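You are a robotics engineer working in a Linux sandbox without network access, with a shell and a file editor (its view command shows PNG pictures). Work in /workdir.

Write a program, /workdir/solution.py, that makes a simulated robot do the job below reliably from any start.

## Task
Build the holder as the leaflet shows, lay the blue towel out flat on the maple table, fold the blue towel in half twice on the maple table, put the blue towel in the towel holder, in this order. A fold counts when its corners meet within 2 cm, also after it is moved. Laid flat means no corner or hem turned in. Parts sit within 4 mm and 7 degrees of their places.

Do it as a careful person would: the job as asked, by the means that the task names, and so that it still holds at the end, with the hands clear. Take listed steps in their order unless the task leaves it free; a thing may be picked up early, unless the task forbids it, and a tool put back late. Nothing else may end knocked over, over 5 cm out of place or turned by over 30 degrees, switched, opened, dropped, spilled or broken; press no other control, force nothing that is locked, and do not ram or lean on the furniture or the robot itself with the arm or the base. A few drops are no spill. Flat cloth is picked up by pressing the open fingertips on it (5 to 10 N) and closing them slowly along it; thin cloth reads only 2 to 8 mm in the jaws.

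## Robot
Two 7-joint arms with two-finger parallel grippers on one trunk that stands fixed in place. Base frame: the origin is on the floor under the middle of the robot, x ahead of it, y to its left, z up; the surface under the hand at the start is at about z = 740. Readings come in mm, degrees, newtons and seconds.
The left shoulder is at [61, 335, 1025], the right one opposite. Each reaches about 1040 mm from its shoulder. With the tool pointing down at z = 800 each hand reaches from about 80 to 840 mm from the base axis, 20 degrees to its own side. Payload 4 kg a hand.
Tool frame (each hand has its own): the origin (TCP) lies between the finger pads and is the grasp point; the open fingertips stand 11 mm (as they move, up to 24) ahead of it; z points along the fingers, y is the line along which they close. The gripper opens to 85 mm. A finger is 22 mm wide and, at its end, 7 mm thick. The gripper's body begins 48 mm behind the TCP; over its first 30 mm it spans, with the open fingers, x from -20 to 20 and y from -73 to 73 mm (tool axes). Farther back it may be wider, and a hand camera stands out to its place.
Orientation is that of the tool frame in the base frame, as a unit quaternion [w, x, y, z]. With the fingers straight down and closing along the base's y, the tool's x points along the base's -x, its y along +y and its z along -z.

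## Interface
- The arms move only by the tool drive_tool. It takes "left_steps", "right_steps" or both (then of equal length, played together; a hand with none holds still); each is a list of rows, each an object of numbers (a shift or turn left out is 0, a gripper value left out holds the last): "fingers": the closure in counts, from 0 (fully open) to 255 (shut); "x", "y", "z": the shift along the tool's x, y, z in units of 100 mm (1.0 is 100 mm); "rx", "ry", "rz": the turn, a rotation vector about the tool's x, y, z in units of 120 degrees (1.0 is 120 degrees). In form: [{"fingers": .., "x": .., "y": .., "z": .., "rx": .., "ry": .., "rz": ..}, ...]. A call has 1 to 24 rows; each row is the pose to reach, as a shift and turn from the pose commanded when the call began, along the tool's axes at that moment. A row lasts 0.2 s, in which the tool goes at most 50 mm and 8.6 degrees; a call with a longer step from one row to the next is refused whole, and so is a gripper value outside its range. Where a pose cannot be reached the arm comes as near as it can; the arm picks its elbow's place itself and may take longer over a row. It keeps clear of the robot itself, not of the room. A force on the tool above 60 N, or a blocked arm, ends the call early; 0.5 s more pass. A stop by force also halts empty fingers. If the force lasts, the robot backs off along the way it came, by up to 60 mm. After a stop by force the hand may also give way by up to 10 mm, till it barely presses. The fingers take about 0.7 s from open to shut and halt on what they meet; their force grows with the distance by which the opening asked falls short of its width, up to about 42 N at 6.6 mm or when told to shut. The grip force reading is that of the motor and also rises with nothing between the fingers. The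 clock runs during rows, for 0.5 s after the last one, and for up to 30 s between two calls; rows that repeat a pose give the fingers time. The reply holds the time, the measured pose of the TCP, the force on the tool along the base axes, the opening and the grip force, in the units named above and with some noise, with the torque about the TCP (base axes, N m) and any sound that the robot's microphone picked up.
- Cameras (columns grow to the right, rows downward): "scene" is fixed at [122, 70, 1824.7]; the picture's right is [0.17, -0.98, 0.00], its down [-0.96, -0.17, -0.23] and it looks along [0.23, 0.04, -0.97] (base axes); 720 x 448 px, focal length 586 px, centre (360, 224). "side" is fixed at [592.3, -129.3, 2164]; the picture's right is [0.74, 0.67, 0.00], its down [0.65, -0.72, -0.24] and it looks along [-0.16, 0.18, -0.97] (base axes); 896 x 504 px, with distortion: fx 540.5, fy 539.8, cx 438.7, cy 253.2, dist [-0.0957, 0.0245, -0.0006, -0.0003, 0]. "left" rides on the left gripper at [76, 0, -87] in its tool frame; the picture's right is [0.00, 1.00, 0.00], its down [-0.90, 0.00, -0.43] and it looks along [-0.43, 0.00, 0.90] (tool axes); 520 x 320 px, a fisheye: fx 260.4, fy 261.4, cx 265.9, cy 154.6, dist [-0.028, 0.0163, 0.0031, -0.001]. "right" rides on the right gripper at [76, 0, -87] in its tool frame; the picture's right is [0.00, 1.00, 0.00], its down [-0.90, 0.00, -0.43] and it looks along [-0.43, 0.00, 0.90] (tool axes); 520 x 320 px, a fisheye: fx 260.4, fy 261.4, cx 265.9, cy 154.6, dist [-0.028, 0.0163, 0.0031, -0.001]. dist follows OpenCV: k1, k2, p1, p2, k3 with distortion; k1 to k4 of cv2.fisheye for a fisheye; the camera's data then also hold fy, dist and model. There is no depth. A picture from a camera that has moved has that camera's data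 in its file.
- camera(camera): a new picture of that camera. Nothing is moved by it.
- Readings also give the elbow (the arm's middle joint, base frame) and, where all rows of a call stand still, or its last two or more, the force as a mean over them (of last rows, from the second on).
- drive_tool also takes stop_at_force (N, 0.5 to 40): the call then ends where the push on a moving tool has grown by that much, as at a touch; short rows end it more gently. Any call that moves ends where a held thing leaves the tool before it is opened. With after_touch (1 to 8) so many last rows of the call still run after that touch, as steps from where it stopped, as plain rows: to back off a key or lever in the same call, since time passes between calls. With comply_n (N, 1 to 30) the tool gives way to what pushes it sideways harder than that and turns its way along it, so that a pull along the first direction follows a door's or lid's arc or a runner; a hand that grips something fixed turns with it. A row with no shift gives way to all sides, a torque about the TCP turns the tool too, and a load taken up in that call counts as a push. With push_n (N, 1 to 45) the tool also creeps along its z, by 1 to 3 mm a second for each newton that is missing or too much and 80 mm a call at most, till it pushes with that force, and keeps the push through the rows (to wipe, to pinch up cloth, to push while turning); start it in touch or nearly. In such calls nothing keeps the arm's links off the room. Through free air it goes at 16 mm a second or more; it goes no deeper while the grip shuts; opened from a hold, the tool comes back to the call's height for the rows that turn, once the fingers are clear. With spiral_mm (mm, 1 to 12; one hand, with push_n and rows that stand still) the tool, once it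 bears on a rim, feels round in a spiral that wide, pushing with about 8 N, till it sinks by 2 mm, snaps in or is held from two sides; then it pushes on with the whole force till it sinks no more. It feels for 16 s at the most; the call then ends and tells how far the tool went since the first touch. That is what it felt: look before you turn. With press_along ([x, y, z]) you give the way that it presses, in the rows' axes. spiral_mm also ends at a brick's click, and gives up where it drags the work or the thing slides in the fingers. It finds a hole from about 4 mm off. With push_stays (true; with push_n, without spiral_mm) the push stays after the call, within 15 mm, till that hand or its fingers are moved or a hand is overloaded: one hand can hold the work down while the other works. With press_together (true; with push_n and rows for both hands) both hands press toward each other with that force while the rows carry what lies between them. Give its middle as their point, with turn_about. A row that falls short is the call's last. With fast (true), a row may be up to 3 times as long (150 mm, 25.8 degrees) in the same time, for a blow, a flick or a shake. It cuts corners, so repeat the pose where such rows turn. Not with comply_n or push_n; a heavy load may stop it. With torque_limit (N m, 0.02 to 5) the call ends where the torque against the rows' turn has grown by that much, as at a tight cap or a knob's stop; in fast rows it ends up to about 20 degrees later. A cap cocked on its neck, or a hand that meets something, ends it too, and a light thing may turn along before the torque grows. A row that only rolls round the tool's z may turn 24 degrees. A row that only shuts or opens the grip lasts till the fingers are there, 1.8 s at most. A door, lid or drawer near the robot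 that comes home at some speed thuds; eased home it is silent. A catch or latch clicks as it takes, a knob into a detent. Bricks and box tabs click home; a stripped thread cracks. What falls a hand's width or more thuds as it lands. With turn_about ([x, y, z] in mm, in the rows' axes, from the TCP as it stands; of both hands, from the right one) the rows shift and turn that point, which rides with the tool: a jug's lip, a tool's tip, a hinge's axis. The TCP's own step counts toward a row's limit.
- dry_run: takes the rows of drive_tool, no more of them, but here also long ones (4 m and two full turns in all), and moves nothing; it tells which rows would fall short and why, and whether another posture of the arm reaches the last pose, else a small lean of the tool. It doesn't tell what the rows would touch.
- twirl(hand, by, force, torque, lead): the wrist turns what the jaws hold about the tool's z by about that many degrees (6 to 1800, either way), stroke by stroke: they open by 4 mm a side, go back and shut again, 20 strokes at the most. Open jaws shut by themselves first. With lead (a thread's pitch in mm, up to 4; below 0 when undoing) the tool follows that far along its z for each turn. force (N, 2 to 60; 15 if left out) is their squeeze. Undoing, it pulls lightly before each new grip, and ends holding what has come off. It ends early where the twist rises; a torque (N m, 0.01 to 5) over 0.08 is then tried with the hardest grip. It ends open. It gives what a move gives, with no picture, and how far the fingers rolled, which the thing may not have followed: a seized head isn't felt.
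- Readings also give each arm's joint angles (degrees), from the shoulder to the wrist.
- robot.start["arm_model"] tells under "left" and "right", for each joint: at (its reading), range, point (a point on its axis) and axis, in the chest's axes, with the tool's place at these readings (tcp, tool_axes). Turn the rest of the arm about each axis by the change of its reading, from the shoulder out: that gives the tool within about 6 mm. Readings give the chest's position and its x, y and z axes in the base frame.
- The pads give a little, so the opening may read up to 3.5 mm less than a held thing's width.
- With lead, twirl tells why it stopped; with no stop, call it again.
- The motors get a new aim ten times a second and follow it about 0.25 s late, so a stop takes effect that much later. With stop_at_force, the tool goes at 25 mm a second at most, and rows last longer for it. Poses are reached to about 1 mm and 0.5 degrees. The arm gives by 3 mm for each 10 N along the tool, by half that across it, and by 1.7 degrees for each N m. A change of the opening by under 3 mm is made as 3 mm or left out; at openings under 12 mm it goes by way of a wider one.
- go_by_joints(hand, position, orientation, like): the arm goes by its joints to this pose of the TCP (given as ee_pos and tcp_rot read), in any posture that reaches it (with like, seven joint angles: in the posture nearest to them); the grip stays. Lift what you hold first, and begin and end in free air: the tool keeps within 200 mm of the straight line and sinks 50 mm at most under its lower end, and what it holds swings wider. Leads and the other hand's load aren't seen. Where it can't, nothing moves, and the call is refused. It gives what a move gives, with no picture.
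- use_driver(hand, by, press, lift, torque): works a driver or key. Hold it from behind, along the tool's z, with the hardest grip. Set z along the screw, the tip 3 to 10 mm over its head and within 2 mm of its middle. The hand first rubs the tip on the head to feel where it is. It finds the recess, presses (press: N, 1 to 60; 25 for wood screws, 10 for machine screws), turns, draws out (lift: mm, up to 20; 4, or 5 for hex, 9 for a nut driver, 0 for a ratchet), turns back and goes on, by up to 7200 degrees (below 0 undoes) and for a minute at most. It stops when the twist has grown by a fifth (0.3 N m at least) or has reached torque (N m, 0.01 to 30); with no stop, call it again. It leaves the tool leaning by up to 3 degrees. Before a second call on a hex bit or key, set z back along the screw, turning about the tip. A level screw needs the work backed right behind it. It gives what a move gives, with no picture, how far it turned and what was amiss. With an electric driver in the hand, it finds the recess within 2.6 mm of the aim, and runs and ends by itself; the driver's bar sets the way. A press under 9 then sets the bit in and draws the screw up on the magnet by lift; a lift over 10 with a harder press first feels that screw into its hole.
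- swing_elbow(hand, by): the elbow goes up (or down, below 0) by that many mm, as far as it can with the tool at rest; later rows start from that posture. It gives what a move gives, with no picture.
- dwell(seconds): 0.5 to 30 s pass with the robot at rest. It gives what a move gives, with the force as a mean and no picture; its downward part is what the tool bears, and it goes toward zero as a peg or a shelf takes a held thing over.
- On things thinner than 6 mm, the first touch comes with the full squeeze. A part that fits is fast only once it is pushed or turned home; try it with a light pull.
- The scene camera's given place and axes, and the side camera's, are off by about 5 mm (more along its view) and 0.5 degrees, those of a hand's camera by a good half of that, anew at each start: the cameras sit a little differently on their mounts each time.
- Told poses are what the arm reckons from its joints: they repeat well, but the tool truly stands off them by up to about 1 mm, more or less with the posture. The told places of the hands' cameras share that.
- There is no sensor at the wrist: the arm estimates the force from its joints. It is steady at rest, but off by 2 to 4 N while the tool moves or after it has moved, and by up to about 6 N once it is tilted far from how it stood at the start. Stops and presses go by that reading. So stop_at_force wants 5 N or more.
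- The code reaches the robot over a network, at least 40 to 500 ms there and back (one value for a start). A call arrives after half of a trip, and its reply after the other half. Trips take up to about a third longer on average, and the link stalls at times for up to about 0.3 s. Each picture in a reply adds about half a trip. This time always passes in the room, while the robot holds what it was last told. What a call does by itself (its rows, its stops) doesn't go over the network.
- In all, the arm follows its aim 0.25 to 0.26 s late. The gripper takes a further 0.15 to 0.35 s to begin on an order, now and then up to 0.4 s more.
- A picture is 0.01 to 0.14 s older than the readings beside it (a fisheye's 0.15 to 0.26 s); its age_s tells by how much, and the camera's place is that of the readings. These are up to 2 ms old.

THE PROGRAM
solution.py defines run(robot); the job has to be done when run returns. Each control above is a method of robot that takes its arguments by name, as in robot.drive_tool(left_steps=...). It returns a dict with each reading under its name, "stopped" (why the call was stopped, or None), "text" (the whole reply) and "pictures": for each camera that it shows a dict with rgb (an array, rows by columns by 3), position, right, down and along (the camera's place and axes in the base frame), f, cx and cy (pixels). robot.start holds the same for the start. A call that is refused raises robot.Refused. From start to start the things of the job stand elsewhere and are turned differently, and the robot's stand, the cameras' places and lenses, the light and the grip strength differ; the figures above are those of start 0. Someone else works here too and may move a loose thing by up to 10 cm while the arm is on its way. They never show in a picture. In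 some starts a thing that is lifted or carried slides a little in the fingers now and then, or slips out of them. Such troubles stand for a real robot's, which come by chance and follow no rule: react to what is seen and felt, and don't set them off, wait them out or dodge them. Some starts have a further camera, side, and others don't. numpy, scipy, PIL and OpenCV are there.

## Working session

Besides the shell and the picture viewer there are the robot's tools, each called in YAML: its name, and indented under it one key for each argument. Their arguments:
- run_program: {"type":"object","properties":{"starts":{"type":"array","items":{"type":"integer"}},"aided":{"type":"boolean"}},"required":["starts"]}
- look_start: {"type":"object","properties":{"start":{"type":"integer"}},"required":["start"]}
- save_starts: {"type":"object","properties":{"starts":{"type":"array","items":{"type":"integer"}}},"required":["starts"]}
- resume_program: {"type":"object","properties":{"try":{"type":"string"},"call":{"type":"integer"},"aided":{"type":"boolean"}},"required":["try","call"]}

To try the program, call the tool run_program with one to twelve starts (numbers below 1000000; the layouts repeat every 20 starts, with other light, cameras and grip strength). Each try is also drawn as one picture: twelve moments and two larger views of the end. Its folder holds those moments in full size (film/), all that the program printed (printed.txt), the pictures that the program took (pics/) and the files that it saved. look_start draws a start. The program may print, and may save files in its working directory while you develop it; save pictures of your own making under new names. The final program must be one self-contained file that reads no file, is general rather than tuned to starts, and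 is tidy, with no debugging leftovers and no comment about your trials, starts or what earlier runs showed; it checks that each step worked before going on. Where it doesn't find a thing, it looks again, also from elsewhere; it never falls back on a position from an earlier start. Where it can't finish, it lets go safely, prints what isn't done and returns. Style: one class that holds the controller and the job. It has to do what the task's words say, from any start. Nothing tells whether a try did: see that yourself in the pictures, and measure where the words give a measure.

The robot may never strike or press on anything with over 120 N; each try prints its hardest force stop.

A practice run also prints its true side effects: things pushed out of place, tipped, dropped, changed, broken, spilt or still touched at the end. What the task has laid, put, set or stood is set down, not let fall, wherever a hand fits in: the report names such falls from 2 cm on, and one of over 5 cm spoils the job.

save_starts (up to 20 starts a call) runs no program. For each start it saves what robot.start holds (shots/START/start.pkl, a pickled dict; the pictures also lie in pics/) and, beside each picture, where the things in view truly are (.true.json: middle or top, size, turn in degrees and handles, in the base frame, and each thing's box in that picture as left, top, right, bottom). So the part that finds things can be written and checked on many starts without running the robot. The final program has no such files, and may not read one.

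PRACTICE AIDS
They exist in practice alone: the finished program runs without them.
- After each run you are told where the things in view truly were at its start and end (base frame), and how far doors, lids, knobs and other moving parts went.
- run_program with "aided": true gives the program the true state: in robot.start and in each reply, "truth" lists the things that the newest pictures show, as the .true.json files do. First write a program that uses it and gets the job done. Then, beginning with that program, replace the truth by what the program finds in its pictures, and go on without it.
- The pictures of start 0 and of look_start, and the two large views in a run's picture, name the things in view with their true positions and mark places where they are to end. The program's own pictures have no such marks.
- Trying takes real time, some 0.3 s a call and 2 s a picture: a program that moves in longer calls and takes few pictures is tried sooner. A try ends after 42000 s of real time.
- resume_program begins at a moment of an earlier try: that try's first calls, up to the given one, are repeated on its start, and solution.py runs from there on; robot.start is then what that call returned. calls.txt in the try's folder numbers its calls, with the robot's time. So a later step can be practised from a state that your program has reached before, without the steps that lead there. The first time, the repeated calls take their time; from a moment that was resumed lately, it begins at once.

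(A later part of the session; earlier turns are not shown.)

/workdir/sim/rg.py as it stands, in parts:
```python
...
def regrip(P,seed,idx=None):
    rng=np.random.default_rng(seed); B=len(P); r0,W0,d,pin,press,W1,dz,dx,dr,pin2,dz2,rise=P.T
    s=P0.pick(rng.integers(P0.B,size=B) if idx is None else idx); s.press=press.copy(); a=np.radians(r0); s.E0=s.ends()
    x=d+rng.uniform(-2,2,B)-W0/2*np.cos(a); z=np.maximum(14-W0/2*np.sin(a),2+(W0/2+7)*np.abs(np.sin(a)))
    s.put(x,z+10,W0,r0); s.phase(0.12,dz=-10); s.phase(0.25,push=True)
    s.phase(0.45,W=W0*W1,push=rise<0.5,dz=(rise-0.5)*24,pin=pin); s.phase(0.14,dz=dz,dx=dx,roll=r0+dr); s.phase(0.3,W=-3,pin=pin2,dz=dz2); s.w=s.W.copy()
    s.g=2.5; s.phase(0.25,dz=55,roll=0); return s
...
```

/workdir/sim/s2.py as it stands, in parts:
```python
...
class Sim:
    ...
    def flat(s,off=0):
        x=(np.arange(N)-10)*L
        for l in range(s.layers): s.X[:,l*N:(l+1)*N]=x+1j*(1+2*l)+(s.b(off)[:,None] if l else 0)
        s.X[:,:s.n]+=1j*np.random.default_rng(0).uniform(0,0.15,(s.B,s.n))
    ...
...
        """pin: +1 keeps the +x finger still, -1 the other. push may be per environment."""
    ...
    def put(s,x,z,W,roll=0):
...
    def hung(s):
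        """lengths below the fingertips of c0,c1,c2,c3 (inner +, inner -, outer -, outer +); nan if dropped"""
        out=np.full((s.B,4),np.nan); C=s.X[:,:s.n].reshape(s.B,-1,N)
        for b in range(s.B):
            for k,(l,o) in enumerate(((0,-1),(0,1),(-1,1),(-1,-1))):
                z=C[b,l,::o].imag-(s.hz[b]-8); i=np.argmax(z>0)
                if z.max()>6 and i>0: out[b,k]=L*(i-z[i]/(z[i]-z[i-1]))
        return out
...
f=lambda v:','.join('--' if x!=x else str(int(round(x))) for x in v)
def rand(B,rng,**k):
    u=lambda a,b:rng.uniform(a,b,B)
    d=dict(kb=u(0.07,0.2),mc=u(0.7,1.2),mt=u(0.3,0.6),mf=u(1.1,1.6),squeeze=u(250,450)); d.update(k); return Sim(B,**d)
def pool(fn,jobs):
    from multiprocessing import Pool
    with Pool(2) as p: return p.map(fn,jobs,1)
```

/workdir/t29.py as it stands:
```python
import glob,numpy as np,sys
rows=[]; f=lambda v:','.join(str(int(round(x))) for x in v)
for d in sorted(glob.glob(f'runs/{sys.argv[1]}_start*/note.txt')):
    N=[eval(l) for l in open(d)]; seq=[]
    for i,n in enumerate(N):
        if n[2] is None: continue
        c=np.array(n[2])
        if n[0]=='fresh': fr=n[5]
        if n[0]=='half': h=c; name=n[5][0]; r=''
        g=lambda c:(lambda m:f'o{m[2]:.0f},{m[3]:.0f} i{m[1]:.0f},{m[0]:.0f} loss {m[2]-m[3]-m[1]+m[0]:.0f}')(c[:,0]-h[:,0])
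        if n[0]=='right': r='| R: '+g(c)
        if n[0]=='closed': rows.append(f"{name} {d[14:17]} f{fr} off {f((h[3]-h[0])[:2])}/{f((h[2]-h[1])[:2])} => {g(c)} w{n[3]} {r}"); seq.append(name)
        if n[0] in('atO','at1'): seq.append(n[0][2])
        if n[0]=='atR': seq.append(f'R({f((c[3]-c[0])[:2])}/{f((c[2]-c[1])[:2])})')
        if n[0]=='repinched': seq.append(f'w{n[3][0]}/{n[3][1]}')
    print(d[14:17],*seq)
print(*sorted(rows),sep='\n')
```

```bash
cd /workdir/sim; cat s2.py; ls *.pkl; cat v4.py | head -30
```

```text
"""2D chain model of two cloth layers and a parallel gripper; forces in vertex weights."""
import numpy as np, cv2, copy
G=9810.; N=21; L=13.5; DT=1.6e-4
class Sim:
    g=1.0
    def __init__(s,B,kb=0.5,mc=0.8,mt=0.5,mf=1.2,press=100,squeeze=300,layers=2):
        s.B=B; s.n=n=N*layers; s.V=n+8; s.layers=layers; b=lambda v:np.broadcast_to(np.asarray(v,float),B).copy(); s.b=b
        s.kb,s.mc,s.mt,s.mf,s.press,s.squeeze=map(b,(kb,mc,mt,mf,press,squeeze))
        s.X=np.zeros((B,s.V),complex); s.U=s.X.copy()
        seg=[(l*N+i,l*N+i+1) for l in range(layers) for i in range(N-1)]+[(n+4*f+i,n+4*f+(i+1)%4) for f in (0,1) for i in range(4)]
        s.sa,s.sb=np.array(seg).T; v=np.arange(s.V)[:,None]
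        s.ok=(v!=s.sa)&(v!=s.sb)&~((v>=n)&(s.sa>=n))
        s.S=np.zeros(B*s.V*len(seg)); s.key=np.zeros(0,int); s.sp=np.zeros(0); s.st=np.zeros((B,n))
        s.hx,s.hz,s.W,s.roll=b(0),b(200),b(50),b(0); s.vz=b(0); s.give=b(0); s.F=b(0); s.frames=[]; s.fingers(); s.U[:]=0
    def pick(s,idx):
        o=copy.copy(s); s.S[s.key]=s.sp; S=s.S.reshape(s.B,-1)[idx].ravel().copy(); s.S[s.key]=0
        for k in 'kb mc mt mf press squeeze X U st hx hz W roll vz give F'.split(): setattr(o,k,getattr(s,k)[idx].copy())
        o.B=B=len(idx); o.b=lambda v:np.broadcast_to(np.asarray(v,float),B).copy(); o.S=S; o.key=np.flatnonzero(S); o.sp=S[o.key]; o.frames=[]; return o
    def __getstate__(s): return {k:v for k,v in vars(s).items() if k!='b'}
    def flat(s,off=0):
        x=(np.arange(N)-10)*L
        for l in range(s.layers): s.X[:,l*N:(l+1)*N]=x+1j*(1+2*l)+(s.b(off)[:,None] if l else 0)
        s.X[:,:s.n]+=1j*np.random.default_rng(0).uniform(0,0.15,(s.B,s.n))
    def fingers(s):
        box=np.array([1+1j,6+1j,6+36.5j,1+36.5j]); h=s.W[:,None]/2
        P=np.hstack([-np.conj(box+h),box+h])*np.exp(1j*np.radians(s.roll))[:,None]+(s.hx+1j*(s.hz+s.give))[:,None]
        s.U[:,s.n:]=(P-s.X[:,s.n:])/DT; s.X[:,s.n:]=P
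    def pairs(s):
        s.S[s.key]=s.sp
        X=s.X.astype(np.complex64); a=X[:,s.sa][:,None]; e=X[:,s.sb][:,None]-a; q=(X[:,:,None]-a)/e
        d=np.abs(q-np.clip(q.real,0,1))*np.abs(e); near=(d<3.6)&s.ok; key=np.flatnonzero(near)
        sp=s.S[key]; s.S[s.key]=0; s.key,s.sp=key,sp
        bb,v,g=np.unravel_index(key,near.shape); s.iv,s.ia,s.ib=bb*s.V+v,bb*s.V+s.sa[g],bb*s.V+s.sb[g]
        s.mu=np.where((v>=s.n)|(s.sa[g]>=s.n),s.mf[bb],s.mc[bb]); s.idx=np.concatenate([s.iv,s.ia,s.ib])
    def forces(s):
        X,U,n=s.X.ravel(),s.U.ravel(),s.n
        a=X[s.ia]; e=X[s.ib]-a; r=X[s.iv]-a; t=np.clip((r/e).real,0,1); d=r-t*e; D=np.abs(d)+1e-9; nn=d/D
        ua=U[s.ia]; w=(U[s.iv]-ua-t*(U[s.ib]-ua))*np.conj(nn); pen=np.maximum(2-D,0)
        fn=np.maximum(250*pen-np.minimum(pen*1.5,0.03)*w.real,0); lim=s.mu*fn/150
        s.sp=np.clip(s.sp+w.imag*DT,-lim,lim); f=(fn-1j*np.clip(150*s.sp+0.015*w.imag,-s.mu*fn,s.mu*fn))*nn; ft=f*t; f3=np.concatenate([f,ft-f,-ft])
        F=(np.bincount(s.idx,f3.real,X.size)+1j*np.bincount(s.idx,f3.imag,X.size)).reshape(s.B,s.V)
        C,W=s.X[:,:n],s.U[:,:n]; pen=np.maximum(1-C.imag,0); fn=np.maximum(500*pen-np.minimum(pen*10,0.06)*W.imag,0); lim=s.mt[:,None]*fn
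        s.st=np.clip(s.st+W.real*DT,-lim/200,lim/200); Fc=F[:,:n]+1j*(fn-np.reshape(s.g,(-1,1)))-np.clip(200*s.st+0.03*W.real,-lim,lim)
        C=C.reshape(s.B,-1,N); W=W.reshape(s.B,-1,N); Fc=Fc.reshape(s.B,-1,N)
        e=np.diff(C); l=np.abs(e); u=e/l; f=(400*(l-L)+0.04*(np.diff(W)*np.conj(u)).real)*u
        c=(s.g*s.kb)[:,None,None]*np.diff(e); f[...,:-1]-=c; f[...,1:]+=c
        Fc[...,:-1]+=f; Fc[...,1:]-=f
        return Fc.reshape(s.B,n),F[:,n:]
    def phase(s,T,W=None,dx=0,dz=0,roll=None,push=False,pin=0,path=None,drag=25,seed=0):
        """pin: +1 keeps the +x finger still, -1 the other. push may be per environment."""
        steps=int(T/DT); W0=s.W.copy(); W1=W0 if W is None else s.b(W); r0=s.roll.copy(); r1=r0 if roll is None else s.b(roll)
        dx,dz,pin,push=s.b(dx)/steps,s.b(dz)/steps,s.b(pin),s.b(push)>0
        for i in range(steps):
            if i%12==0: s.pairs()
            Fc,Ff=s.forces(); n=s.n
            if np.any(seed) and i*DT<0.08: Fc=Fc+1j*s.b(seed)[:,None]*np.maximum(1-np.abs(s.X[:,:n].real-s.hx[:,None])/(s.W[:,None]/2-3),0)
            s.U[:,:n]=s.U[:,:n]*(1-drag*DT)+Fc*(G*DT); s.X[:,:n]+=s.U[:,:n]*DT
            ax=np.exp(1j*np.radians(s.roll)); s.F+=0.05*(((Ff[:,4:].sum(1)-Ff[:,:4].sum(1))/ax).real/2-s.F)
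            dW=np.clip(W0+(W1-W0)*(i+1)/steps-s.W,-150*DT,300*DT); dW=np.where(dW<0,dW*np.clip(3*(1-s.F/s.squeeze),-0.3,1),dW); dW=np.maximum(dW,-s.W)
            old=pin*s.W/2*ax; s.W=s.W+dW; s.roll=r0+(r1-r0)*(i+1)/steps; m=old-pin*s.W/2*np.exp(1j*np.radians(s.roll))
            up=Ff.imag.sum(1)+500*np.maximum(1-s.X[:,n:].imag,0).sum(1); s.vz+=0.1*(np.clip((up-s.press)*0.8,-60,100)-s.vz)
            s.give+=np.clip(0.01*(0.021*up-s.give),-0.03,0.03)
            if path: p=path((i+1)/steps)-path(i/steps); dx,dz=p.real,p.imag
            s.hx=s.hx+dx+m.real; s.hz=s.hz+m.imag+np.where(push,s.vz*DT,dz); s.fingers()
        s.frames.append(s.X.copy())
    def put(s,x,z,W,roll=0):
        s.hx,s.hz,s.W,s.roll=map(s.b,(x,z,W,roll)); s.give[:]=0; s.fingers(); s.U[:,s.n:]=0; s.F[:]=0
    def hung(s):
        """lengths below the fingertips of c0,c1,c2,c3 (inner +, inner -, outer -, outer +); nan if dropped"""
        out=np.full((s.B,4),np.nan); C=s.X[:,:s.n].reshape(s.B,-1,N)
        for b in range(s.B):
            for k,(l,o) in enumerate(((0,-1),(0,1),(-1,1),(-1,-1))):
                z=C[b,l,::o].imag-(s.hz[b]-8); i=np.argmax(z>0)
                if z.max()>6 and i>0: out[b,k]=L*(i-z[i]/(z[i]-z[i-1]))
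        return out
    def ends(s): return s.X[:,[N-1,0,s.n-N,s.n-1]].real
    def draw(s,name,envs,frames=None,cx=0,labels=None,k=2.6,w=95,h=58):
        rows=[]
        for b in envs:
            row=[]
            for X in (s.frames if frames is None else [s.frames[i] for i in frames]):
                im=np.full((int(h*k),int(w*k),3),255,np.uint8); c=s.b(cx)[b]; P=lambda Z:np.int32(np.c_[(Z.real-c+w/2)*k,(h-2-Z.imag)*k]*8)
                cv2.line(im,(0,int((h-2)*k)),(999,int((h-2)*k)),(0,0,0),1)
                for f in (0,1): cv2.polylines(im,[P(X[b,s.n+4*f:s.n+4*f+4])],True,(120,120,120),int(2*k),cv2.LINE_AA,3)
                for l in range(s.layers):
                    Z=P(X[b,l*N:(l+1)*N]); cv2.polylines(im,[Z],False,((200,80,0),(0,0,220))[l],3,cv2.LINE_AA,3)
                    for i,z in enumerate(Z): cv2.circle(im,tuple(map(int,z)),32 if i==10 else 14,(0,160,0) if i==10 else (0,0,0),-1,cv2.LINE_AA,3)
                im[:,-1]=0; row.append(im)
            if labels: cv2.putText(row[0],labels[b],(2,12),0,0.42,(0,0,0),1,cv2.LINE_AA)
            rows.append(np.hstack(row))
        cv2.imwrite(name,np.vstack(rows))
def pinch(s,x,W,pause,ease,end=0):
    s.put(x,2*s.layers-0.5,W); s.phase(0.06,push=True); s.phase(0.45,W=pause,push=True,seed=12); s.phase(0.08,dz=ease); s.phase(0.22,W=s.b(end)-3*(s.b(end)==0))
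def lift(s): s.phase(0.2,dz=45)
def lay(s,roll=-20,sweep=0):
    s.phase(0.3,dz=150-s.hz,roll=roll); s.phase(0.2,drag=40)
    s.phase(0.7,path=lambda u:(lambda h:140*h+35*(0.2*h+0.8*h**3)+1j*(141*h))(1-u)+0*s.hx,drag=15); s.phase(0.1)
    s.phase(0.1,W=23); a=np.radians(s.roll); s.phase(0.2,dx=-45*np.sin(a),dz=45*np.cos(a)); s.phase(0.2,dz=30,drag=10)
f=lambda v:','.join('--' if x!=x else str(int(round(x))) for x in v)

def rand(B,rng,**k):
    u=lambda a,b:rng.uniform(a,b,B)
    d=dict(kb=u(0.07,0.2),mc=u(0.7,1.2),mt=u(0.3,0.6),mf=u(1.1,1.6),squeeze=u(250,450)); d.update(k); return Sim(B,**d)
def pool(fn,jobs):
    from multiprocessing import Pool
    with Pool(2) as p: return p.map(fn,jobs,1)
g1.pkl
g2.pkl
g3.pkl
g3r.pkl
gloose.pkl
gtight.pkl
loose.pkl
new.pkl
packets.pkl
rs0.pkl
tight.pkl
from rg import *
import itertools,sys
R=24; rs=(2,8,14,20,26,32); ds=(10,14,18,22,26,30,36)
for W0,pin in ((48,1),(48,0)):
    V=[[r,W0,d,pin,100,0,3,0,0,0,1,0] for r in rs for d in ds]; P=np.repeat(np.array(V,float),R,0); Q=many(P,1,252); g=((Q[:,0]<18)&(Q[:,1]<9)).reshape(len(rs),len(ds),R); M=Q[:,0].reshape(g.shape); w=Q[:,1].reshape(g.shape); print(W0,pin,ds)
    for i,r in enumerate(rs): print(f'{r:3}',*[f'{100*g[i,j].mean():3.0f}(M{np.median(M[i,j]):2.0f} w{np.median(w[i,j]):4.1f})' for j in range(len(ds))])
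```

View /workdir/start0/pics/000_side.png

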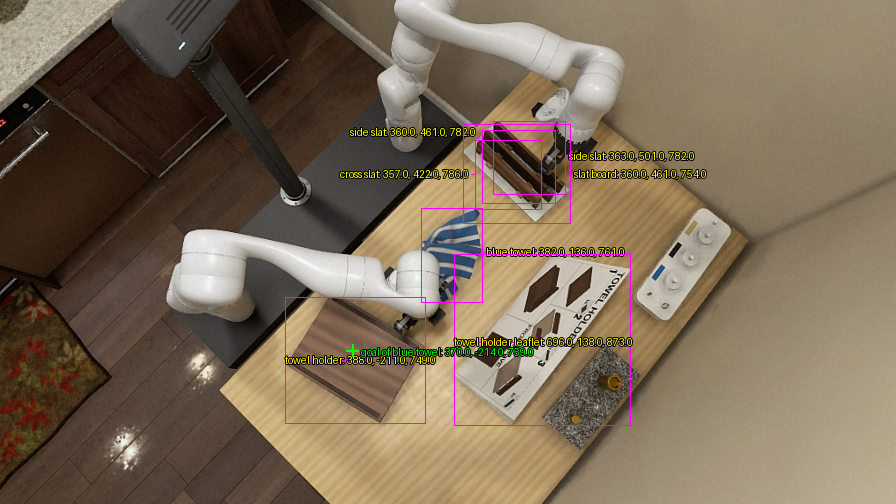

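```bash
cd /workdir/sim; cat > v5.py <<'E'
from rg import *
def job(a):
    s=regrip(*a); return np.c_[s.hung(),s.w]
R=20; V=[[r,48,d,1,100,0,3,0,0,0,1,0] for r in (14,20,26) for d in (12,16,20,24)]; P=np.repeat(np.array(V,float),R,0)
Q=np.vstack(pool(job,[(P[:120],1),(P[120:],2)])).reshape(len(V),R,5)
for v,q in zip(V,Q):
    H=q[:,:4]; a=np.nan_to_num(np.ptp(H+[0,-3,-7,3],axis=1),nan=99); b=np.nan_to_num(np.ptp(H+[-3,0,3,-7],axis=1),nan=99)
    print(v[0],v[2],'H',f(np.nanmedian(H,0)),'same',f([100*(a<18).mean(),np.median(a)]),'flip',f([100*(b<18).mean(),np.median(b)]),'w',np.median(q[:,4]).round(1))
E
time PK=new python v5.py
```

```text
14 12 H 124,125,121,118 same 90,10 flip 90,13 w 5.3
14 16 H 122,123,119,117 same 90,10 flip 90,13 w 6.5
14 20 H 121,122,118,116 same 90,10 flip 90,13 w 5.5
14 24 H 120,121,116,107 same 95,12 flip 50,19 w 8.2
20 12 H 124,125,121,118 same 95,10 flip 95,13 w 4.8
20 16 H 121,122,118,116 same 100,10 flip 100,13 w 5.8
20 20 H 120,121,117,115 same 100,10 flip 90,13 w 6.9
20 24 H 120,120,116,115 same 95,11 flip 70,13 w 6.9
26 12 H 123,124,118,117 same 95,10 flip 95,13 w 4.3
26 16 H 121,122,118,116 same 100,10 flip 100,13 w 5.6
26 20 H 120,121,117,115 same 100,10 flip 100,13 w 6.7
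26 24 H 121,121,117,115 same 100,11 flip 80,13 w 7.2
real	0m13.726s
user	0m23.671s
sys	0m2.980s
```

```bash
cd /workdir; ls runs | tail -40 | tr '\n' ' '; python nd.py 79 | cut -c1-420; python t29.py 080 | head -14
```

```text
077_start268 077_start269 077_start270 077_start271 078_start280 078_start281 078_start282 078_start283 078_start284 078_start285 078_start286 078_start287 078_start288 078_start289 078_start290 078_start291 079_start300 079_start301 079_start302 079_start303 079_start304 079_start305 079_start306 079_start307 079_start308 079_start309 079_start310 079_start311 080_start300 080_start301 080_start302 080_start303 080_start304 080_start305 080_start306 080_start307 080_start308 080_start309 080_start310 080_start311 300 no notes
301 no notes
302 no notes
303 no notes
304 no notes
305 no notes
306 no notes
307 no notes
308 no notes
309 no notes
310 no notes
311 no notes
300 O O O O O 1 R(1,2/-9,16)
301 O O 1 B R(-1,1/19,17) R(1,0/19,14) w2.4/2.9 R(-8,-22/-4,2) w2.4/1.5 O O
302 O 1 C R(-10,2/-3,11) w2.9/2.9 F R(-19,4/-3,7) R(-6,-11/-9,-2) R(-5,-10/-8,-2) R(-6,-9/-8,-2)
303 O O 1 D R(-2,-1/3,-2) R(-5,-3/-2,-7) R(-4,-2/0,-5) R(-3,-2/-1,-5)
304 O O 1 E R(-11,0/2,3) R(-9,-2/1,2) H R(-12,-3/7,6) w2.9/2.9
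305 O O 1 F A D O
306 O O 1 G R(-19,7/3,5) w2.9/2.9 B R(-11,-1/-4,3) w2.5/2.5 E
307 O O 1 H R(-1,-2/1,5) R(-1,-2/0,4) C R(-2,-2/1,4)
308 O O 1 A R(-1,1/19,11) w2.8/2.4 R(7,-23/8,1) w2.4/2.4 R(4,-20/6,0) O O
309 O O 1 B R(-1,-1/2,0) R(-1,-1/-1,-4) R(-1,-2/1,-3) w4.0/2.4 R(2,-11/6,0) w2.9/2.9 R(10,-35/10,-11) w3.5/2.9
310 O 1 C R(-19,6/-5,6) R(-13,3/-5,5) R(-9,1/-6,4) w2.0/2.7 F R(-16,0/-5,0) w2.0/1.5
311 O O 1 D R(-19,5/-1,3) R(-19,6/-1,2) w2.8/2.4 G
A 305 f0 off -1,-2/2,1 => o19,-15 i19,-15 loss 0 w[4.7, 3.6] 
A 308 f2 off -1,1/-1,0 => o40,-15 i20,-16 loss 19 w[6.0, 4.4] 
```

```bash
cd /workdir; python nd.py 78 | cut -c1-330; python t29.py 080 | tail -n +13; for s in 281 283 286; do echo == $s; grep -E "^(SEE|BEGIN|390|270|SLIP|gap)" runs/078_start$s/say.txt | tail -14 | cut -c1-200; cat runs/078_start$s/printed.txt | head -3; done
```

```text
280 {W2:56,D3:112,WN:48,D4:112} atO#160 37 atO#191 11 
  at1#216 D9 5 at2 -2,2/0,4 5|279,193,279,197 w10.0/5.2 at2 -2,0/14,12 11|274,194,274,197 w5.6/6.8 h[4,11,28] 
   at3#279 M20 c1:-3,-10 c2:-16,-1 c3:-20,0 t28 10|138,195,152,195 w4.0/6.4 h[2,-1,21] 
   atO#304 M17 c1:-3,-8 c2:-4,-8 c3:-17,2 t24 9|140,201,143,194 
   atO#336 M24 c1:-18,15 c2:-19,14 c3:-13,0 t28 11|134,189,147,195
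281 {W2:59,D3:112,WN:38,D4:112} atO#134 43 atO#165 8 
  at1#190 D1 5 at2 2,1/2,4 3|279,194,279,196 w3.0/3.4 at2 4,-1/11,6 6|268,192,260,196 w12.9/13.3 at2 1,0/8,6 9|259,193,264,197 w12.5/2.3 atO#273 8 atO#302 11 atO#336 24 atO#369 12 
  at1#394 D5 4
282 {W2:56,D3:115,WN:30,D4:115} atO#130 36 atO#161 39 atO#186 16 atO#211 20 atO#233 17 
  at1#245 D32 16 at2 -20,-14/0,1 4|277,192,274,198 w7.5/9.6 at2 -20,-14/3,1 5|275,193,273,197 w4.4/5.2 h[3,10,13] 
   at3#308 M15 c1:-7,0 c2:-15,1 c3:-7,-11 t23 3|139,197,138,194 w2.9/3.9 
   at3#327 M15 c1:-7,1 c2:-15,3 c3:-14,-4 t23 4|135,196,142,194 w2.3/5.2 
   at3#346 M19 c1:-6,1 c2:-14,3 c3:-19,-1 t20 3|134,194,148,193 w4.4/3.9 h[1,-1,25] 
   at4#371 M17 c1:-9,-2 c2:-14,-1 c3:-16,-4 t25 5|134,196,145,196 w3.6/3.9 h[2,-1,27] 
   4free#390 M20 c1:-1,-16 c2:-2,-16 c3:-1,-20 t43 
   at5#397 M20 c1:-1,-16 c2:-2,-16 c3:-1,-20 t43 9|204,139,202,150 
   atF#401 M20 c1:-1,-16 c2:-2,-16 c3:-1,-20 t43 10|202,105,208,106 atO#419 19 atO#448 22
283 {W2:59,D3:115,WN:48,D4:115} atO#128 40 atO#159 25 
  at1#184 D10 6 at2 -1,0/1,3 4|278,194,279,197 w3.2/2.8 at2 -3,-2/2,2 6|272,192,277,196 w4.4/5.2 h[2,12,9] 
   at3#247 M21 c1:-2,-7 c2:-21,3 c3:-7,-4 t22 5|141,199,142,197 w2.4/5.2 
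   at3#266 M22 c1:-2,-8 c2:-20,4 c3:-10,-2 t22 6|137,199,147,196 w4.0/4.8 h[0,17,23] 
   atO#291 M28 c1:-1,-7 c2:-25,8 c3:-18,2 t28 9|139,196,148,200
284 {W2:56,D3:112,WN:38,D4:112} atO#117 41 atO#148 5 
  at1#173 D6 8 at2 1,2/1,3 4|280,196,277,194 w2.4/2.9 at2 -17,5/4,1 7|271,196,278,194 w4.4/4.8 h[3,24,22] 
   atO#236 M31 c1:-5,-4 c2:-31,5 c3:-20,4 t28 7|139,195,156,199
285 {W2:59,D3:112,WN:30,D4:112} atO#247 36 atO#278 9 
  at1#303 D8 6 at2 4,1/3,12 3|276,194,278,193 w3.2/4.4 atO#344 7 at2 -1,-2/-2,0 6|277,192,266,192 w4.0/4.0 h[8,9,3] 
   at3#385 M44 c1:-10,-3 c2:-43,-4 c3:-1,-1 t27 3|137,189,131,194 w6.4/4.0 h[3,4,3] 
   at4#410 M13 c1:-6,-4 c2:-10,-6 c3:2,-3 t18 3|135,195,135,192 w6.0/4.4 h[4,4,5] 
   4free#429 M12 c1:6,-4 c2:7,-8 c3:4,3 t39 
   at5#436 M12 c1:6,-4 c2:7,-8 c3:4,3 t39 4|203,140,196,140 
   atF#440 M12 c1:6,-4 c2:7,-8 c3:4,3 t39 3|194,113,185,112 atO#458 15 atO#489 36
286 {W2:56,D3:115,WN:48,D4:115} atO#114 35 atO#145 12 
  at1#170 D6 6 at2 2,0/2,7 3|279,197,279,195 w2.3/3.3 atO#211 8 atO#242 15
287 no notes
288 {W2:56,D3:112,WN:30,D4:112} atO#118 38 atO#149 16 atO#174 10 atO#186 18 atO#211 18 
  at1#233 D1 7 at2 -1,4/-2,-1 3|275,195,275,197 w6.0/3.9 h[-3,3,4] 
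   at3#275 M17 c1:-4,2 c2:-16,3 c3:-3,2 t19 4|139,198,141,196 w6.0/4.4 h[-4,-1,8] 
   at4#300 M13 c1:-2,2 c2:-11,2 c3:-6,1 t18 2|139,193,140,196 w10.3/4.8 
   at4#322 M21 c1:-1,1 c2:-10,1 c3:-20,5 t22 5|139,195,144,194 w10.8/4.8 
   at4#344 M21 c1:-1,1 c2:-10,1 c3:-20,5 t23 5|138,195,143,195 w13.1/4.4 
   atO#366 M20 c1:-2,2 c2:-10,1 c3:-19,4 t21 4|137,195,145,194 
   atO#383 M13 c1:-3,2 c2:-11,1 c3:-10,-1 t17 4|136,196,142,197 atO#416 15
289 {W2:59,D3:112,WN:48,D4:112} atO#117 37 atO#148 13 
  at1#173 D3 10 at2 2,1/3,0 5|279,196,279,195 w3.2/2.4 atO#214 6 atO#245 21 atO#276 17 atO#299 60 atO#322 29
290 {W2:56,D3:115,WN:38,D4:115} atO#116 38 atO#147 25 atO#159 28 
  at1#184 D5 6 at2 2,1/1,5 4|278,195,282,196
291 {W2:59,D3:115,WN:30,D4:115} atO#124 38 atO#155 12 
  at1#180 D3 7 at2 1,0/1,1 4|276,197,277,197 w4.4/3.0 at2 2,-4/41,23 15|263,195,271,191 w3.7/3.7 h[-29,6,5] 
   atO#243 M47 c1:9,-43 c2:-10,0 c3:0,-1 t28 19|132,185,157,209 atO#276 32 atO#307 33 
  at1#332 D1 8 at2 3,0/4,5 3|277,198,278,196 w3.7/3.3 at2 4,-3/27,19 15|270,195,277,194 w3.7/3.3 at2 4,-3/31,21 15|271,195,277,192
A 305 f0 off -1,-2/2,1 => o19,-15 i19,-15 loss 0 w[4.7, 3.6] 
A 308 f2 off -1,1/-1,0 => o40,-15 i20,-16 loss 19 w[6.0, 4.4] 
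B 301 f2 off 1,3/0,1 => o38,-20 i19,-18 loss 21 w[4.8, 2.9] 
B 306 f1 off -5,-1/-7,3 => o20,-36 i18,-30 loss 8 w[7.6, 6.8] 
B 309 f2 off -2,2/0,-1 => o17,-16 i16,-17 loss 0 w[7.3, 2.4] 
C 302 f2 off -6,2/-8,7 => o29,-24 i23,-19 loss 11 w[4.3, 5.0] | R: o1,1 i2,1 loss -1
C 307 f0 off -1,-2/0,4 => o19,-15 i18,-13 loss 3 w[4.7, 3.6] | R: o0,2 i0,2 loss 0
C 310 f2 off -2,2/-6,6 => o19,-39 i18,-20 loss 20 w[4.8, 3.6] | R: o1,0 i1,1 loss 1
D 303 f2 off 0,1/2,1 => o19,-18 i18,-16 loss 3 w[4.8, 4.8] | R: o3,0 i1,1 loss 3
D 305 f0 off 0,-2/2,1 => o33,-16 i21,-16 loss 12 w[4.7, 8.3] | R: o0,-1 i0,0 loss 1
D 311 f2 off -1,1/-1,4 => o24,-33 i21,-14 loss 22 w[3.2, 3.6] | R: o3,-1 i3,0 loss 1
E 304 f2 off -2,1/1,3 => o21,-26 i20,-18 loss 9 w[6.7, 4.8] | R: o2,0 i2,1 loss 1
E 306 f1 off -7,0/-9,1 => o20,-18 i13,-10 loss 15 w[2.9, 3.6] | R: o3,3 i3,4 loss 1
F 302 f1 off -4,2/-5,8 => o34,-38 i33,-21 loss 18 w[4.3, 3.6] | R: o6,1 i6,1 loss 0
F 305 f2 off 0,0/0,2 => o20,-18 i18,-18 loss 2 w[4.7, 3.6] | R: o4,-1 i3,-1 loss 1
F 310 f1 off -6,-9/-7,-3 => o21,-33 i19,-24 loss 11 w[4.4, 2.4] | R: o5,-2 i5,-1 loss 1
G 306 f2 off 3,0/2,6 => o22,-17 i20,6 loss 25 w[2.5, 4.4] | R: o0,2 i1,2 loss -1
G 311 f1 off -4,-1/-3,3 => o22,-18 i22,-17 loss 1 w[2.4, 3.6] | R: o2,3 i2,3 loss 0
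H 304 f0 off -8,-2/1,2 => o33,-40 i24,-21 loss 28 w[4.8, 4.3] 
H 307 f2 off -2,0/0,6 => o38,-35 i36,-36 loss 1 w[5.0, 3.2] 
== 281
SEE p47 stray 11 sides [258. 197. 274. 192.] mid [400. 104.] | open 0.49 top 767 L 3 11 S 270 269 D 267 272 [[522,208,1],[254,174,1],[256,181,9],[524,208,3]] #302 t681(2383) 
BEGIN O #302 t681(2383) 
390.0 [524. 204.] 1.00 a-90 i180 [536.  14.] 1.00 a90 i180 #302 t681(2383) 
gap 132 #320 t734(2670) stopped l: [ 400.3  228.4 1022.8] F[0.3, -4.5, 0.0] w2.3 r: [ 399.3   92.5 1023.1] F[-1.6, 4.0, -0.1] w2.3
SEE p49 stray 24 sides [280. 200. 266. 244.] mid [396. 161.] | open 0.56 top 766 L 263 167 S 149 260 D 280 294 [[425,35,1],[293,104,1],[271,269,11],[531,276,1]] #336 t766(2828) 
BEGIN O #336 t766(2828) 
270.0 [268. 266.] 1.00 a-0 i-90 [532. 274.] 1.00 a180 i-90 #336 t766(2828) 
gap 178 #353 t817(3025)  l: [ 311.7  160.3 1144.8] F[-0.7, -0.2, -1.0] w2.7 r: [ 489.3  159.6 1146.1] F[1.1, -0.3, 1.7] w2.3
SEE p51 stray 12 sides [240. 390. 250. 367.] mid [402. 173.] | open 0.86 top 764 L 391 322 S 257 262 D 450 429 [[520,-22,1],[267,22,2],[258,344,1],[519,369,1]] #369 t856(3161) 
BEGIN O #369 t856(3161) 
390.0 [518. 370.] 0.93 a-84 i-174 [520. -18.] 1.00 a90 i180 #369 t856(3161) 
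gap 298 #378 t877(3222)  l: [ 401.   309.4 1023.1] F[1.0, -0.7, 0.6] w2.7 r: [ 399.7   12.3 1022.3] F[-0.3, -0.1, -0.6] w2.7
SEE p53 stray 4 sides [276. 392. 271. 394.] mid [395. 161.] | open 1.0 top 749 L 394 392 S 271 274 D 481 476 [[532,-36,1],[261,-33,9],[258,359,1],[532,358,1]] #394 t910(3332) 
BEGIN 1 #394 t910(3332) 
FAILED RuntimeError('time')
== 283
BEGIN 1 #184 t380(1144) 
SEE p35 stray 4 sides [278. 194. 279. 197.] mid [401. 103.] | open 0.51 top 749 L 2 5 S 275 273 D 274 274 [[538,199,1],[263,196,1],[264,199,5],[537,199,3]] #204 t431(1322) 
BEGIN 2 #204 t431(1322) 
SLIPPED #215 t462(1448)  l: [401.6 185.  737.6] F[-1.1, -0.4, 5.0] w60.0 r: [403.6  21.8 737.2] F[-1.1, 1.4, 6.1] w59.6
SEE p37 stray 6 sides [272. 192. 277. 196.] mid [406. 100.] | open 0.5 top 751 L 4 6 S 272 267 D 270 269 [[538,202,1],[266,188,1],[268,190,6],[535,200,3]] #225 t479(1485) 
BEGIN 2 #225 t479(1485) 
SEE p39 stray 5 sides [141. 199. 142. 197.] mid [447. 103.] | open 0.25 top 762 L 9 21 S 7 16 D 21 8 [[517,200,2],[515,193,1],[496,203,1],[510,196,6]] #247 t528(1697) 
BEGIN 3 #247 t528(1697) 
SLIPPED #256 t549(1865)  l: [380.  180.1 740.7] F[0.5, 1.0, 4.7] w49.2 r: [379.5  23.4 739.8] F[2.3, 2.8, 6.1] w48.4
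SEE p41 stray 6 sides [137. 199. 147. 196.] mid [460. 102.] | open 0.27 top 762 L 11 22 S 8 13 D 20 11 [[535,195,2],[533,187,1],[515,199,1],[525,193,6]] #266 t565(1913) 
BEGIN 3 #266 t565(1913) 
SEE p44 stray 9 sides [139. 196. 148. 200.] mid [416. 107.] | open 0.27 top 768 L 19 28 S 7 11 D 26 20 [[485,203,2],[484,196,1],[460,211,1],[467,205,7]] #291 t613(2154) 
BEGIN O #291 t613(2154) 
270.0 [352.   6.] 0.58 a-12 i78 [486.  18.] 1.00 a-174 i96 #291 t613(2154) 
FAILED RuntimeError('a hand could not get to its place')
== 286
390.0 [516. 364.] 1.00 a-90 i180 [502. -24.] 1.00 a84 i174 #145 t309(894) 
gap 298 #154 t328(960)  l: [ 399.2  326.1 1022.4] F[0.9, 0.1, 0.8] w2.6 r: [ 400.8   27.1 1022.9] F[0.2, -0.2, -2.2] w2.6
SEE p32 stray 6 sides [272. 392. 275. 392.] mid [391. 180.] | open 0.99 top 750 L 390 392 S 269 269 D 478 472 [[526,-19,1],[257,-13,1],[262,379,5],[531,371,1]] #170 t358(1106) 
BEGIN 1 #170 t358(1106) 
SEE p34 stray 3 sides [279. 197. 279. 195.] mid [400. 136.] | open 0.52 top 752 L 3 8 S 273 273 D 271 275 [[536,233,1],[263,224,9],[265,231,11],[538,233,3]] #190 t409(1303) 
BEGIN 2 #190 t409(1303) 
SLIPPED #201 t447(1455)  l: [399.4 218.2 738.9] F[0.8, -1.0, 5.2] w56.4 r: [400.7  53.9 738. ] F[0.5, -2.3, 5.1] w56.1
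SEE p36 stray 8 sides [255. 194. 278. 197.] mid [406. 136.] | open 0.5 top 758 L 10 4 S 271 261 D 271 262 [[549,218,1],[278,231,8],[279,235,9],[540,221,3]] #211 t463(1488) 
BEGIN O #211 t463(1488) 
270.0 [274.  42.] 0.99 a0 i90 [522.  26.] 1.00 a168 i78 #211 t463(1488) 
gap 178 #228 t508(1699)  l: [ 310.8  177.1 1144.7] F[3.1, -0.9, -1.1] w2.3 r: [ 488.7  176.8 1146.3] F[-4.7, -1.9, -0.8] w3.3
SEE p38 stray 15 sides [259. 144. 259. 168.] mid [396.  47.] | open 0.38 top 782 L 27 36 S 270 261 D 272 256 [[527,131,1],[268,57,11],[258,91,5],[519,105,3]] #242 t540(1877) 
BEGIN O #242 t540(1877) 
270.0 [260.  94.] 0.40 a8 i-82 [524. 130.] 0.85 a180 i-90 #242 t540(1878) 
FAILED RuntimeError('a hand could not get to its place')
```

```bash
cd /workdir/sim; cat > v6.py <<'E'
from s2 import *
import itertools
def job(a):
    P,seed,layers=a; rng=np.random.default_rng(seed); B=len(P); W,da,dz=P.T
    s=rand(B,rng,kb=rng.uniform(0.04,0.15,B),press=100,mt=rng.uniform(0.25,0.5,B),layers=layers); s.flat(rng.normal(0,4,B)); s.phase(0.02); s.g=rng.uniform(0.06,0.2,B); x=rng.uniform(-7,7,B)
    s.put(x,2*layers-0.5,W); s.phase(0.06,push=True); s.phase(0.03,W=W-0.5,push=True,drag=8); s.U[:,[10,31][:layers]]+=70j; s.phase(0.4,W=np.maximum(W-da,4),push=True,drag=8); s.phase(0.06,dz=dz,drag=8)
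    s.phase(0.4,W=-3,drag=8); w=s.W.copy(); s.g=3; s.phase(0.25,dz=60); H=s.hung(); return np.c_[np.isfinite(H[:,0]),np.isfinite(H[:,3]),w]
R=14; Ws=(20,24,28,32,38); V=[(W,da,dz) for W in Ws for da,dz in ((8,3),(8,5),(12,4),(12,7),(16,4),(16,7),(40,0))]; P=np.repeat(np.array(V,float),R,0); h=len(P)//2
for layers in (2,1):
    Q=np.vstack(pool(job,[(P[:h],1,layers),(P[h:],2,layers)])).reshape(len(Ws),7,R,3); print(layers,[v[1:] for v in V[:7]])
    for W,q in zip(Ws,Q): print(W,*[f'top{100*((r[:,1]>0)&(r[:,0]==0)).mean():3.0f} both{100*((r[:,1]>0)&(r[:,0]>0)).mean():3.0f} |' for r in q])
E
time python v6.py
```

```text
2 [(8, 3), (8, 5), (12, 4), (12, 7), (16, 4), (16, 7), (40, 0)]
20 top  0 both  0 | top  0 both  0 | top  0 both  0 | top  0 both  0 | top  0 both  0 | top  0 both  0 | top  0 both  0 |
24 top  0 both  0 | top 14 both  7 | top  7 both  0 | top 14 both  0 | top 14 both  0 | top  0 both  0 | top  7 both  7 |
28 top 36 both  7 | top 36 both  0 | top 21 both  0 | top 64 both  0 | top 36 both 14 | top 50 both  0 | top 43 both  0 |
32 top 50 both 14 | top 29 both 21 | top 57 both  7 | top 64 both  0 | top 50 both  7 | top 71 both 14 | top 50 both 14 |
38 top 36 both 43 | top 50 both 50 | top 64 both 29 | top 50 both 50 | top 71 both 21 | top 57 both 36 | top 50 both 50 |
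1 [(8, 3), (8, 5), (12, 4), (12, 7), (16, 4), (16, 7), (40, 0)]
20 top  0 both  0 | top  0 both  0 | top  0 both  0 | top  0 both  0 | top  0 both  0 | top  0 both  0 | top  0 both  0 |
24 top  0 both 14 | top  0 both 29 | top  0 both 21 | top  0 both 14 | top  0 both  7 | top  0 both 14 | top  0 both 29 |
28 top  0 both 36 | top  0 both 21 | top  0 both 21 | top  0 both 36 | top  0 both 50 | top  0 both  7 | top  0 both 57 |
32 top  0 both 36 | top  0 both 64 | top  0 both 57 | top  0 both 29 | top  0 both 50 | top  0 both 71 | top  0 both 86 |
38 top  0 both 79 | top  0 both 86 | top  0 both 93 | top  0 both 93 | top  0 both 93 | top  0 both100 | top  0 both100 |
real	0m25.114s
user	0m43.056s
sys	0m5.140s
```

```bash
cd /workdir; grep -n -i -E "stopped|blocked" runs/080_start308/log.txt | grep -v stop_at_force | cut -c1-700 | head; grep -E "^(SEE|BEGIN|390|270|SLIP|gap)" runs/080_start308/say.txt | tail -8 | cut -c1-220; for r in 078 080; do grep -c -i -E "blocked|stopped" runs/${r}_start*/log.txt | tr '\n' ' '; done; for r in 076 077 078 080; do for d in runs/${r}_start*; do grep -i -E "blocked|stopped" $d/log.txt | grep -v stop_at_force | cut -c1-150 | sed "s|^|$d |"; done; done | head -30
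```

```text
527:stopped in row 6 (left hand): the force on the tool changed by as much as was asked; the commanded pose now lies on the row's line, as far along as the tool got
656:stopped in row 4 (left hand): the force on the tool changed by as much as was asked; the commanded pose now lies on the row's line, as far along as the tool got
2197:stopped in row 6 (right hand): the force on the tool changed by as much as was asked; the commanded pose now lies on the row's line, as far along as the tool got
2970:stopped in row 6 (right hand): the force on the tool changed by as much as was asked; the commanded pose now lies on the row's line, as far along as the tool got
3295:stopped in row 9 (left hand): the force on the tool passed its limit at 63 N (the readings are from after the stop) (hand on the other arm); the commanded pose is now the measured one
3318:stopped in row 4 (left hand): the force on the tool passed its limit at 63 N (the readings are from after the stop) (hand on the other arm); the commanded pose is now the measured one
3385:stopped in row 6 (left hand): the force on the tool changed by as much as was asked; the commanded pose now lies on the row's line, as far along as the tool got
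SEE p27 stray 8 sides [271. 189. 279. 193.] mid [417.  91.] | open 0.5 top 759 L 20 7 S 274 271 D 267 278 [[553,190,1],[279,182,2],[286,182,4],[557,170,2]] #181 t402(1765) 
BEGIN O #181 t402(1765) 
270.0 [282. 180.] 0.88 a-0 i-90 [554. 186.] 0.99 a180 i-90 #181 t402(1765) 
gap 178 #192 t424(1855)  l: [ 311.4  117.3 1145.9] F[-0.1, 0.1, 2.0] w2.0 r: [ 488.6  118.3 1145.7] F[-0.1, 3.5, -2.1] w2.4
SEE p29 stray 17 sides [276. 392. 264. 380.] mid [389. 104.] | open 0.97 top 755 L 389 361 S 260 256 D 465 444 [[505,-102,1],[250,-51,1],[285,308,12],[540,285,1]] #206 t455(1974) 
BEGIN O #206 t455(1974) 
390.0 [538. 284.] 1.00 a-96 i174 [506. -98.] 1.00 a84 i174 #206 t455(1974) 
gap 298 #216 t482(2086)  l: [ 399.   264.9 1022.5] F[0.2, -1.0, -0.4] w2.8 r: [ 400.7  -33.  1023.3] F[0.9, 1.8, -0.2] w3.2
runs/078_start280/log.txt:26 runs/078_start281/log.txt:17 runs/078_start282/log.txt:27 runs/078_start283/log.txt:14 runs/078_start284/log.txt:13 runs/078_start285/log.txt:58 runs/078_start286/log.txt:10 runs/078_start287/log.txt:0 runs/078_start288/log.txt:17 runs/078_start289/log.txt:12 runs/078_start290/log.txt:9 runs/078_start291/log.txt:15 runs/080_start300/log.txt:2 runs/080_start301/log.txt:5 runs/080_start302/log.txt:2 runs/080_start303/log.txt:4 runs/080_start304/log.txt:3 runs/080_start305/log.txt:5 runs/080_start306/log.txt:3 runs/080_start307/log.txt:2 runs/080_start308/log.txt:7 runs/080_start309/log.txt:1 runs/080_start310/log.txt:1 runs/080_start311/log.txt:3 runs/076_start240 stopped in row 3 (left hand): the force on the tool changed by as much as was asked; the commanded pose now lies on the row's line, as far along as th
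runs/076_start241 stopped in row 3 (left hand): the force on the tool changed by as much as was asked; the commanded pose now lies on the row's line, as far along as th
runs/076_start241 stopped in row 6 (left hand): the force on the tool changed by as much as was asked; the commanded pose now lies on the row's line, as far along as th
runs/076_start241 stopped in row 7 (left hand): the force on the tool changed by as much as was asked; the commanded pose now lies on the row's line, as far along as th
runs/076_start242 stopped in row 4 (left hand): the force on the tool changed by as much as was asked; the commanded pose now lies on the row's line, as far along as th
runs/076_start242 stopped in row 6 (left hand): the force on the tool changed by as much as was asked; the commanded pose now lies on the row's line, as far along as th
runs/076_start242 stopped in row 6 (left hand): the force on the tool changed by as much as was asked; the commanded pose now lies on the row's line, as far along as th
runs/076_start242 stopped in row 7 (left hand): the force on the tool changed by as much as was asked; the commanded pose now lies on the row's line, as far along as th
runs/076_start242 stopped in row 6 (left hand): the force on the tool changed by as much as was asked; the commanded pose now lies on the row's line, as far along as th
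runs/076_start242 stopped in row 6 (right hand): the force on the tool changed by as much as was asked; the commanded pose now lies on the row's line, as far along as t
runs/076_start243 stopped in row 3 (left hand): the force on the tool changed by as much as was asked; the commanded pose now lies on the row's line, as far along as th
runs/076_start244 stopped in row 6 (left hand): the force on the tool changed by as much as was asked; the commanded pose now lies on the row's line, as far along as th
runs/076_start244 stopped in row 3 (right hand): the force on the tool changed by as much as was asked; the commanded pose now lies on the row's line, as far along as t
runs/076_start244 stopped in row 6 (left hand): the force on the tool changed by as much as was asked; the commanded pose now lies on the row's line, as far along as th
runs/076_start244 stopped in row 7 (left hand): the force on the tool changed by as much as was asked; the commanded pose now lies on the row's line, as far along as th
runs/076_start244 stopped in row 6 (left hand): the force on the tool changed by as much as was asked; the commanded pose now lies on the row's line, as far along as th
runs/076_start244 stopped in row 6 (left hand): the force on the tool changed by as much as was asked; the commanded pose now lies on the row's line, as far along as th
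runs/076_start245 stopped in row 4 (left hand): the force on the tool changed by as much as was asked; the commanded pose now lies on the row's line, as far along as th
runs/076_start246 stopped in row 4 (left hand): the force on the tool changed by as much as was asked; the commanded pose now lies on the row's line, as far along as th
runs/076_start247 stopped in row 6 (left hand): the force on the tool changed by as much as was asked; the commanded pose now lies on the row's line, as far along as th
runs/076_start247 stopped in row 3 (left hand): the force on the tool changed by as much as was asked; the commanded pose now lies on the row's line, as far along as th
runs/076_start247 stopped in row 6 (right hand): the force on the tool changed by as much as was asked; the commanded pose now lies on the row's line, as far along as t
runs/076_start247 stopped in row 3 (left hand): the force on the tool changed by as much as was asked; the commanded pose now lies on the row's line, as far along as th
runs/076_start248 stopped in row 6 (right hand): the force on the tool changed by as much as was asked; the commanded pose now lies on the row's line, as far along as t
runs/076_start248 stopped in row 3 (left hand): the force on the tool changed by as much as was asked; the commanded pose now lies on the row's line, as far along as th
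runs/076_start248 stopped in row 6 (right hand): the force on the tool changed by as much as was asked; the commanded pose now lies on the row's line, as far along as t
runs/076_start249 stopped in row 6 (left hand): the force on the tool changed by as much as was asked; the commanded pose now lies on the row's line, as far along as th
runs/076_start249 stopped in row 3 (right hand): the force on the tool changed by as much as was asked; the commanded pose now lies on the row's line, as far along as t
runs/076_start250 stopped in row 6 (left hand): the force on the tool changed by as much as was asked; the commanded pose now lies on the row's line, as far along as th
runs/076_start250 stopped in row 4 (left hand): the force on the tool changed by as much as was asked; the commanded pose now lies on the row's line, as far along as th
```

```bash
cd /workdir; grep -h -o -E "passed its limit.*|.*blocked.*" runs/07[4-8]_start*/log.txt runs/080*/log.txt | cut -c1-140 | sort | uniq -c | sort -rn | head -20; grep -l -E "passed its limit|blocked" runs/07[4-8]_start*/log.txt runs/080*/log.txt; sed -n 3240,3345p runs/080_start308/log.txt | grep -E "^#|_ee_pos|joint angles|elbow|tcp_rot" | cut -c1-120
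```

```text
      2 stopped in row 4 (right hand): the arm was blocked (hand on the other arm); the commanded pose is now the measured one
      2 stopped in row 2 (left hand): the arm was blocked (upper arm on something outside); the commanded pose is now the measured one
      2 stopped in row 10 (right hand): the arm was blocked (hand on the other arm); the commanded pose is now the measured one
      2 passed its limit at 63 N (the readings are from after the stop) (hand on the other arm); the commanded pose is now the measured one
      1 stopped in row 8 (left hand): the arm was blocked (hand on the other arm); the commanded pose is now the measured one
      1 stopped in row 7 (left hand): the arm was blocked (upper arm on something outside); the commanded pose is now the measured one
      1 stopped in row 6 (left hand): the arm was blocked (upper arm on something outside); the commanded pose is now the measured one
      1 stopped in row 4 (right hand): the arm was blocked; the commanded pose is now the measured one
      1 stopped in row 2 (left hand): the arm was blocked; the commanded pose is now the measured one
runs/078_start281/log.txt
runs/078_start282/log.txt
runs/078_start286/log.txt
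runs/078_start289/log.txt
runs/080_start308/log.txt
left_joint angles: [-6.0, 13.7, -27.8, 86.6, 7.3, 78.6, -22.4]
left_elbow: [155.1, 345.9, 1434.2]
right_ee_pos: [294.0, -158.3, 923.6]
right_tcp_rot: [0.0, -0.002, 1.0, 0.001]
right_joint angles: [-24.7, 35.2, -88.2, 122.6, 40.3, 62.9, 95.9]
right_elbow: [271.0, -439.9, 1372.1]
#179 play {} clock: 402.0
left_ee_pos: [456.2, 221.7, 1078.1]
left_tcp_rot: [0.002, 1.0, 0.001, 0.024]
left_joint angles: [-5.9, 13.8, -27.8, 86.5, 7.4, 78.7, -22.4]
left_elbow: [156.0, 345.9, 1434.0]
right_ee_pos: [327.4, 1.0, 1069.9]
right_tcp_rot: [-0.002, 0.995, -0.002, 0.096]
right_joint angles: [25.7, 15.5, -41.8, 89.2, 20.9, 75.3, -70.8]
right_elbow: [161.1, -289.0, 1431.2]
#182 play {} clock: 405.0
left_ee_pos: [398.5, 205.9, 990.3]
left_tcp_rot: [0.088, 0.923, -0.375, -0.002]
left_joint angles: [-16.5, 15.1, -34.8, 103.9, -1.7, 64.7, 27.5]
left_elbow: [160.1, 366.1, 1432.1]
right_ee_pos: [428.8, 69.0, 997.4]
right_tcp_rot: [0.002, 0.876, 0.476, 0.075]
right_joint angles: [20.6, 37.5, -51.9, 77.5, 35.6, 72.7, -16.8]
right_elbow: [299.1, -247.9, 1362.0]
#183 play {} clock: 406.3
left_ee_pos: [393.6, 213.9, 967.5]
left_tcp_rot: [0.106, 0.893, -0.438, -0.005]
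left_joint angles: [-18.9, 17.5, -35.8, 106.4, -1.9, 62.0, 37.3]
left_elbow: [174.0, 376.0, 1427.0]
right_ee_pos: [439.9, 62.4, 984.2]
right_tcp_rot: [0.018, 0.817, 0.575, 0.038]
right_joint angles: [20.2, 42.4, -54.7, 73.1, 38.2, 78.7, -2.9]
right_elbow: [326.0, -241.2, 1339.0]
#184 play {} clock: 407.9
left_ee_pos: [314.9, 169.0, 922.4]
left_tcp_rot: [0.005, -0.705, 0.709, 0.004]
left_joint angles: [-4.5, 13.7, -43.8, 121.2, 13.1, 50.0, 43.2]
left_elbow: [154.0, 345.1, 1434.8]
right_ee_pos: [521.8, 168.1, 919.5]
right_tcp_rot: [0.007, 0.708, 0.706, 0.008]
right_joint angles: [36.9, 64.8, -50.1, 32.2, 45.1, 92.3, 28.8]
right_elbow: [367.0, -109.0, 1207.9]
#185 play {} clock: 409.2
left_ee_pos: [314.5, 168.0, 809.1]
left_tcp_rot: [0.0, -0.706, 0.708, 0.002]
```

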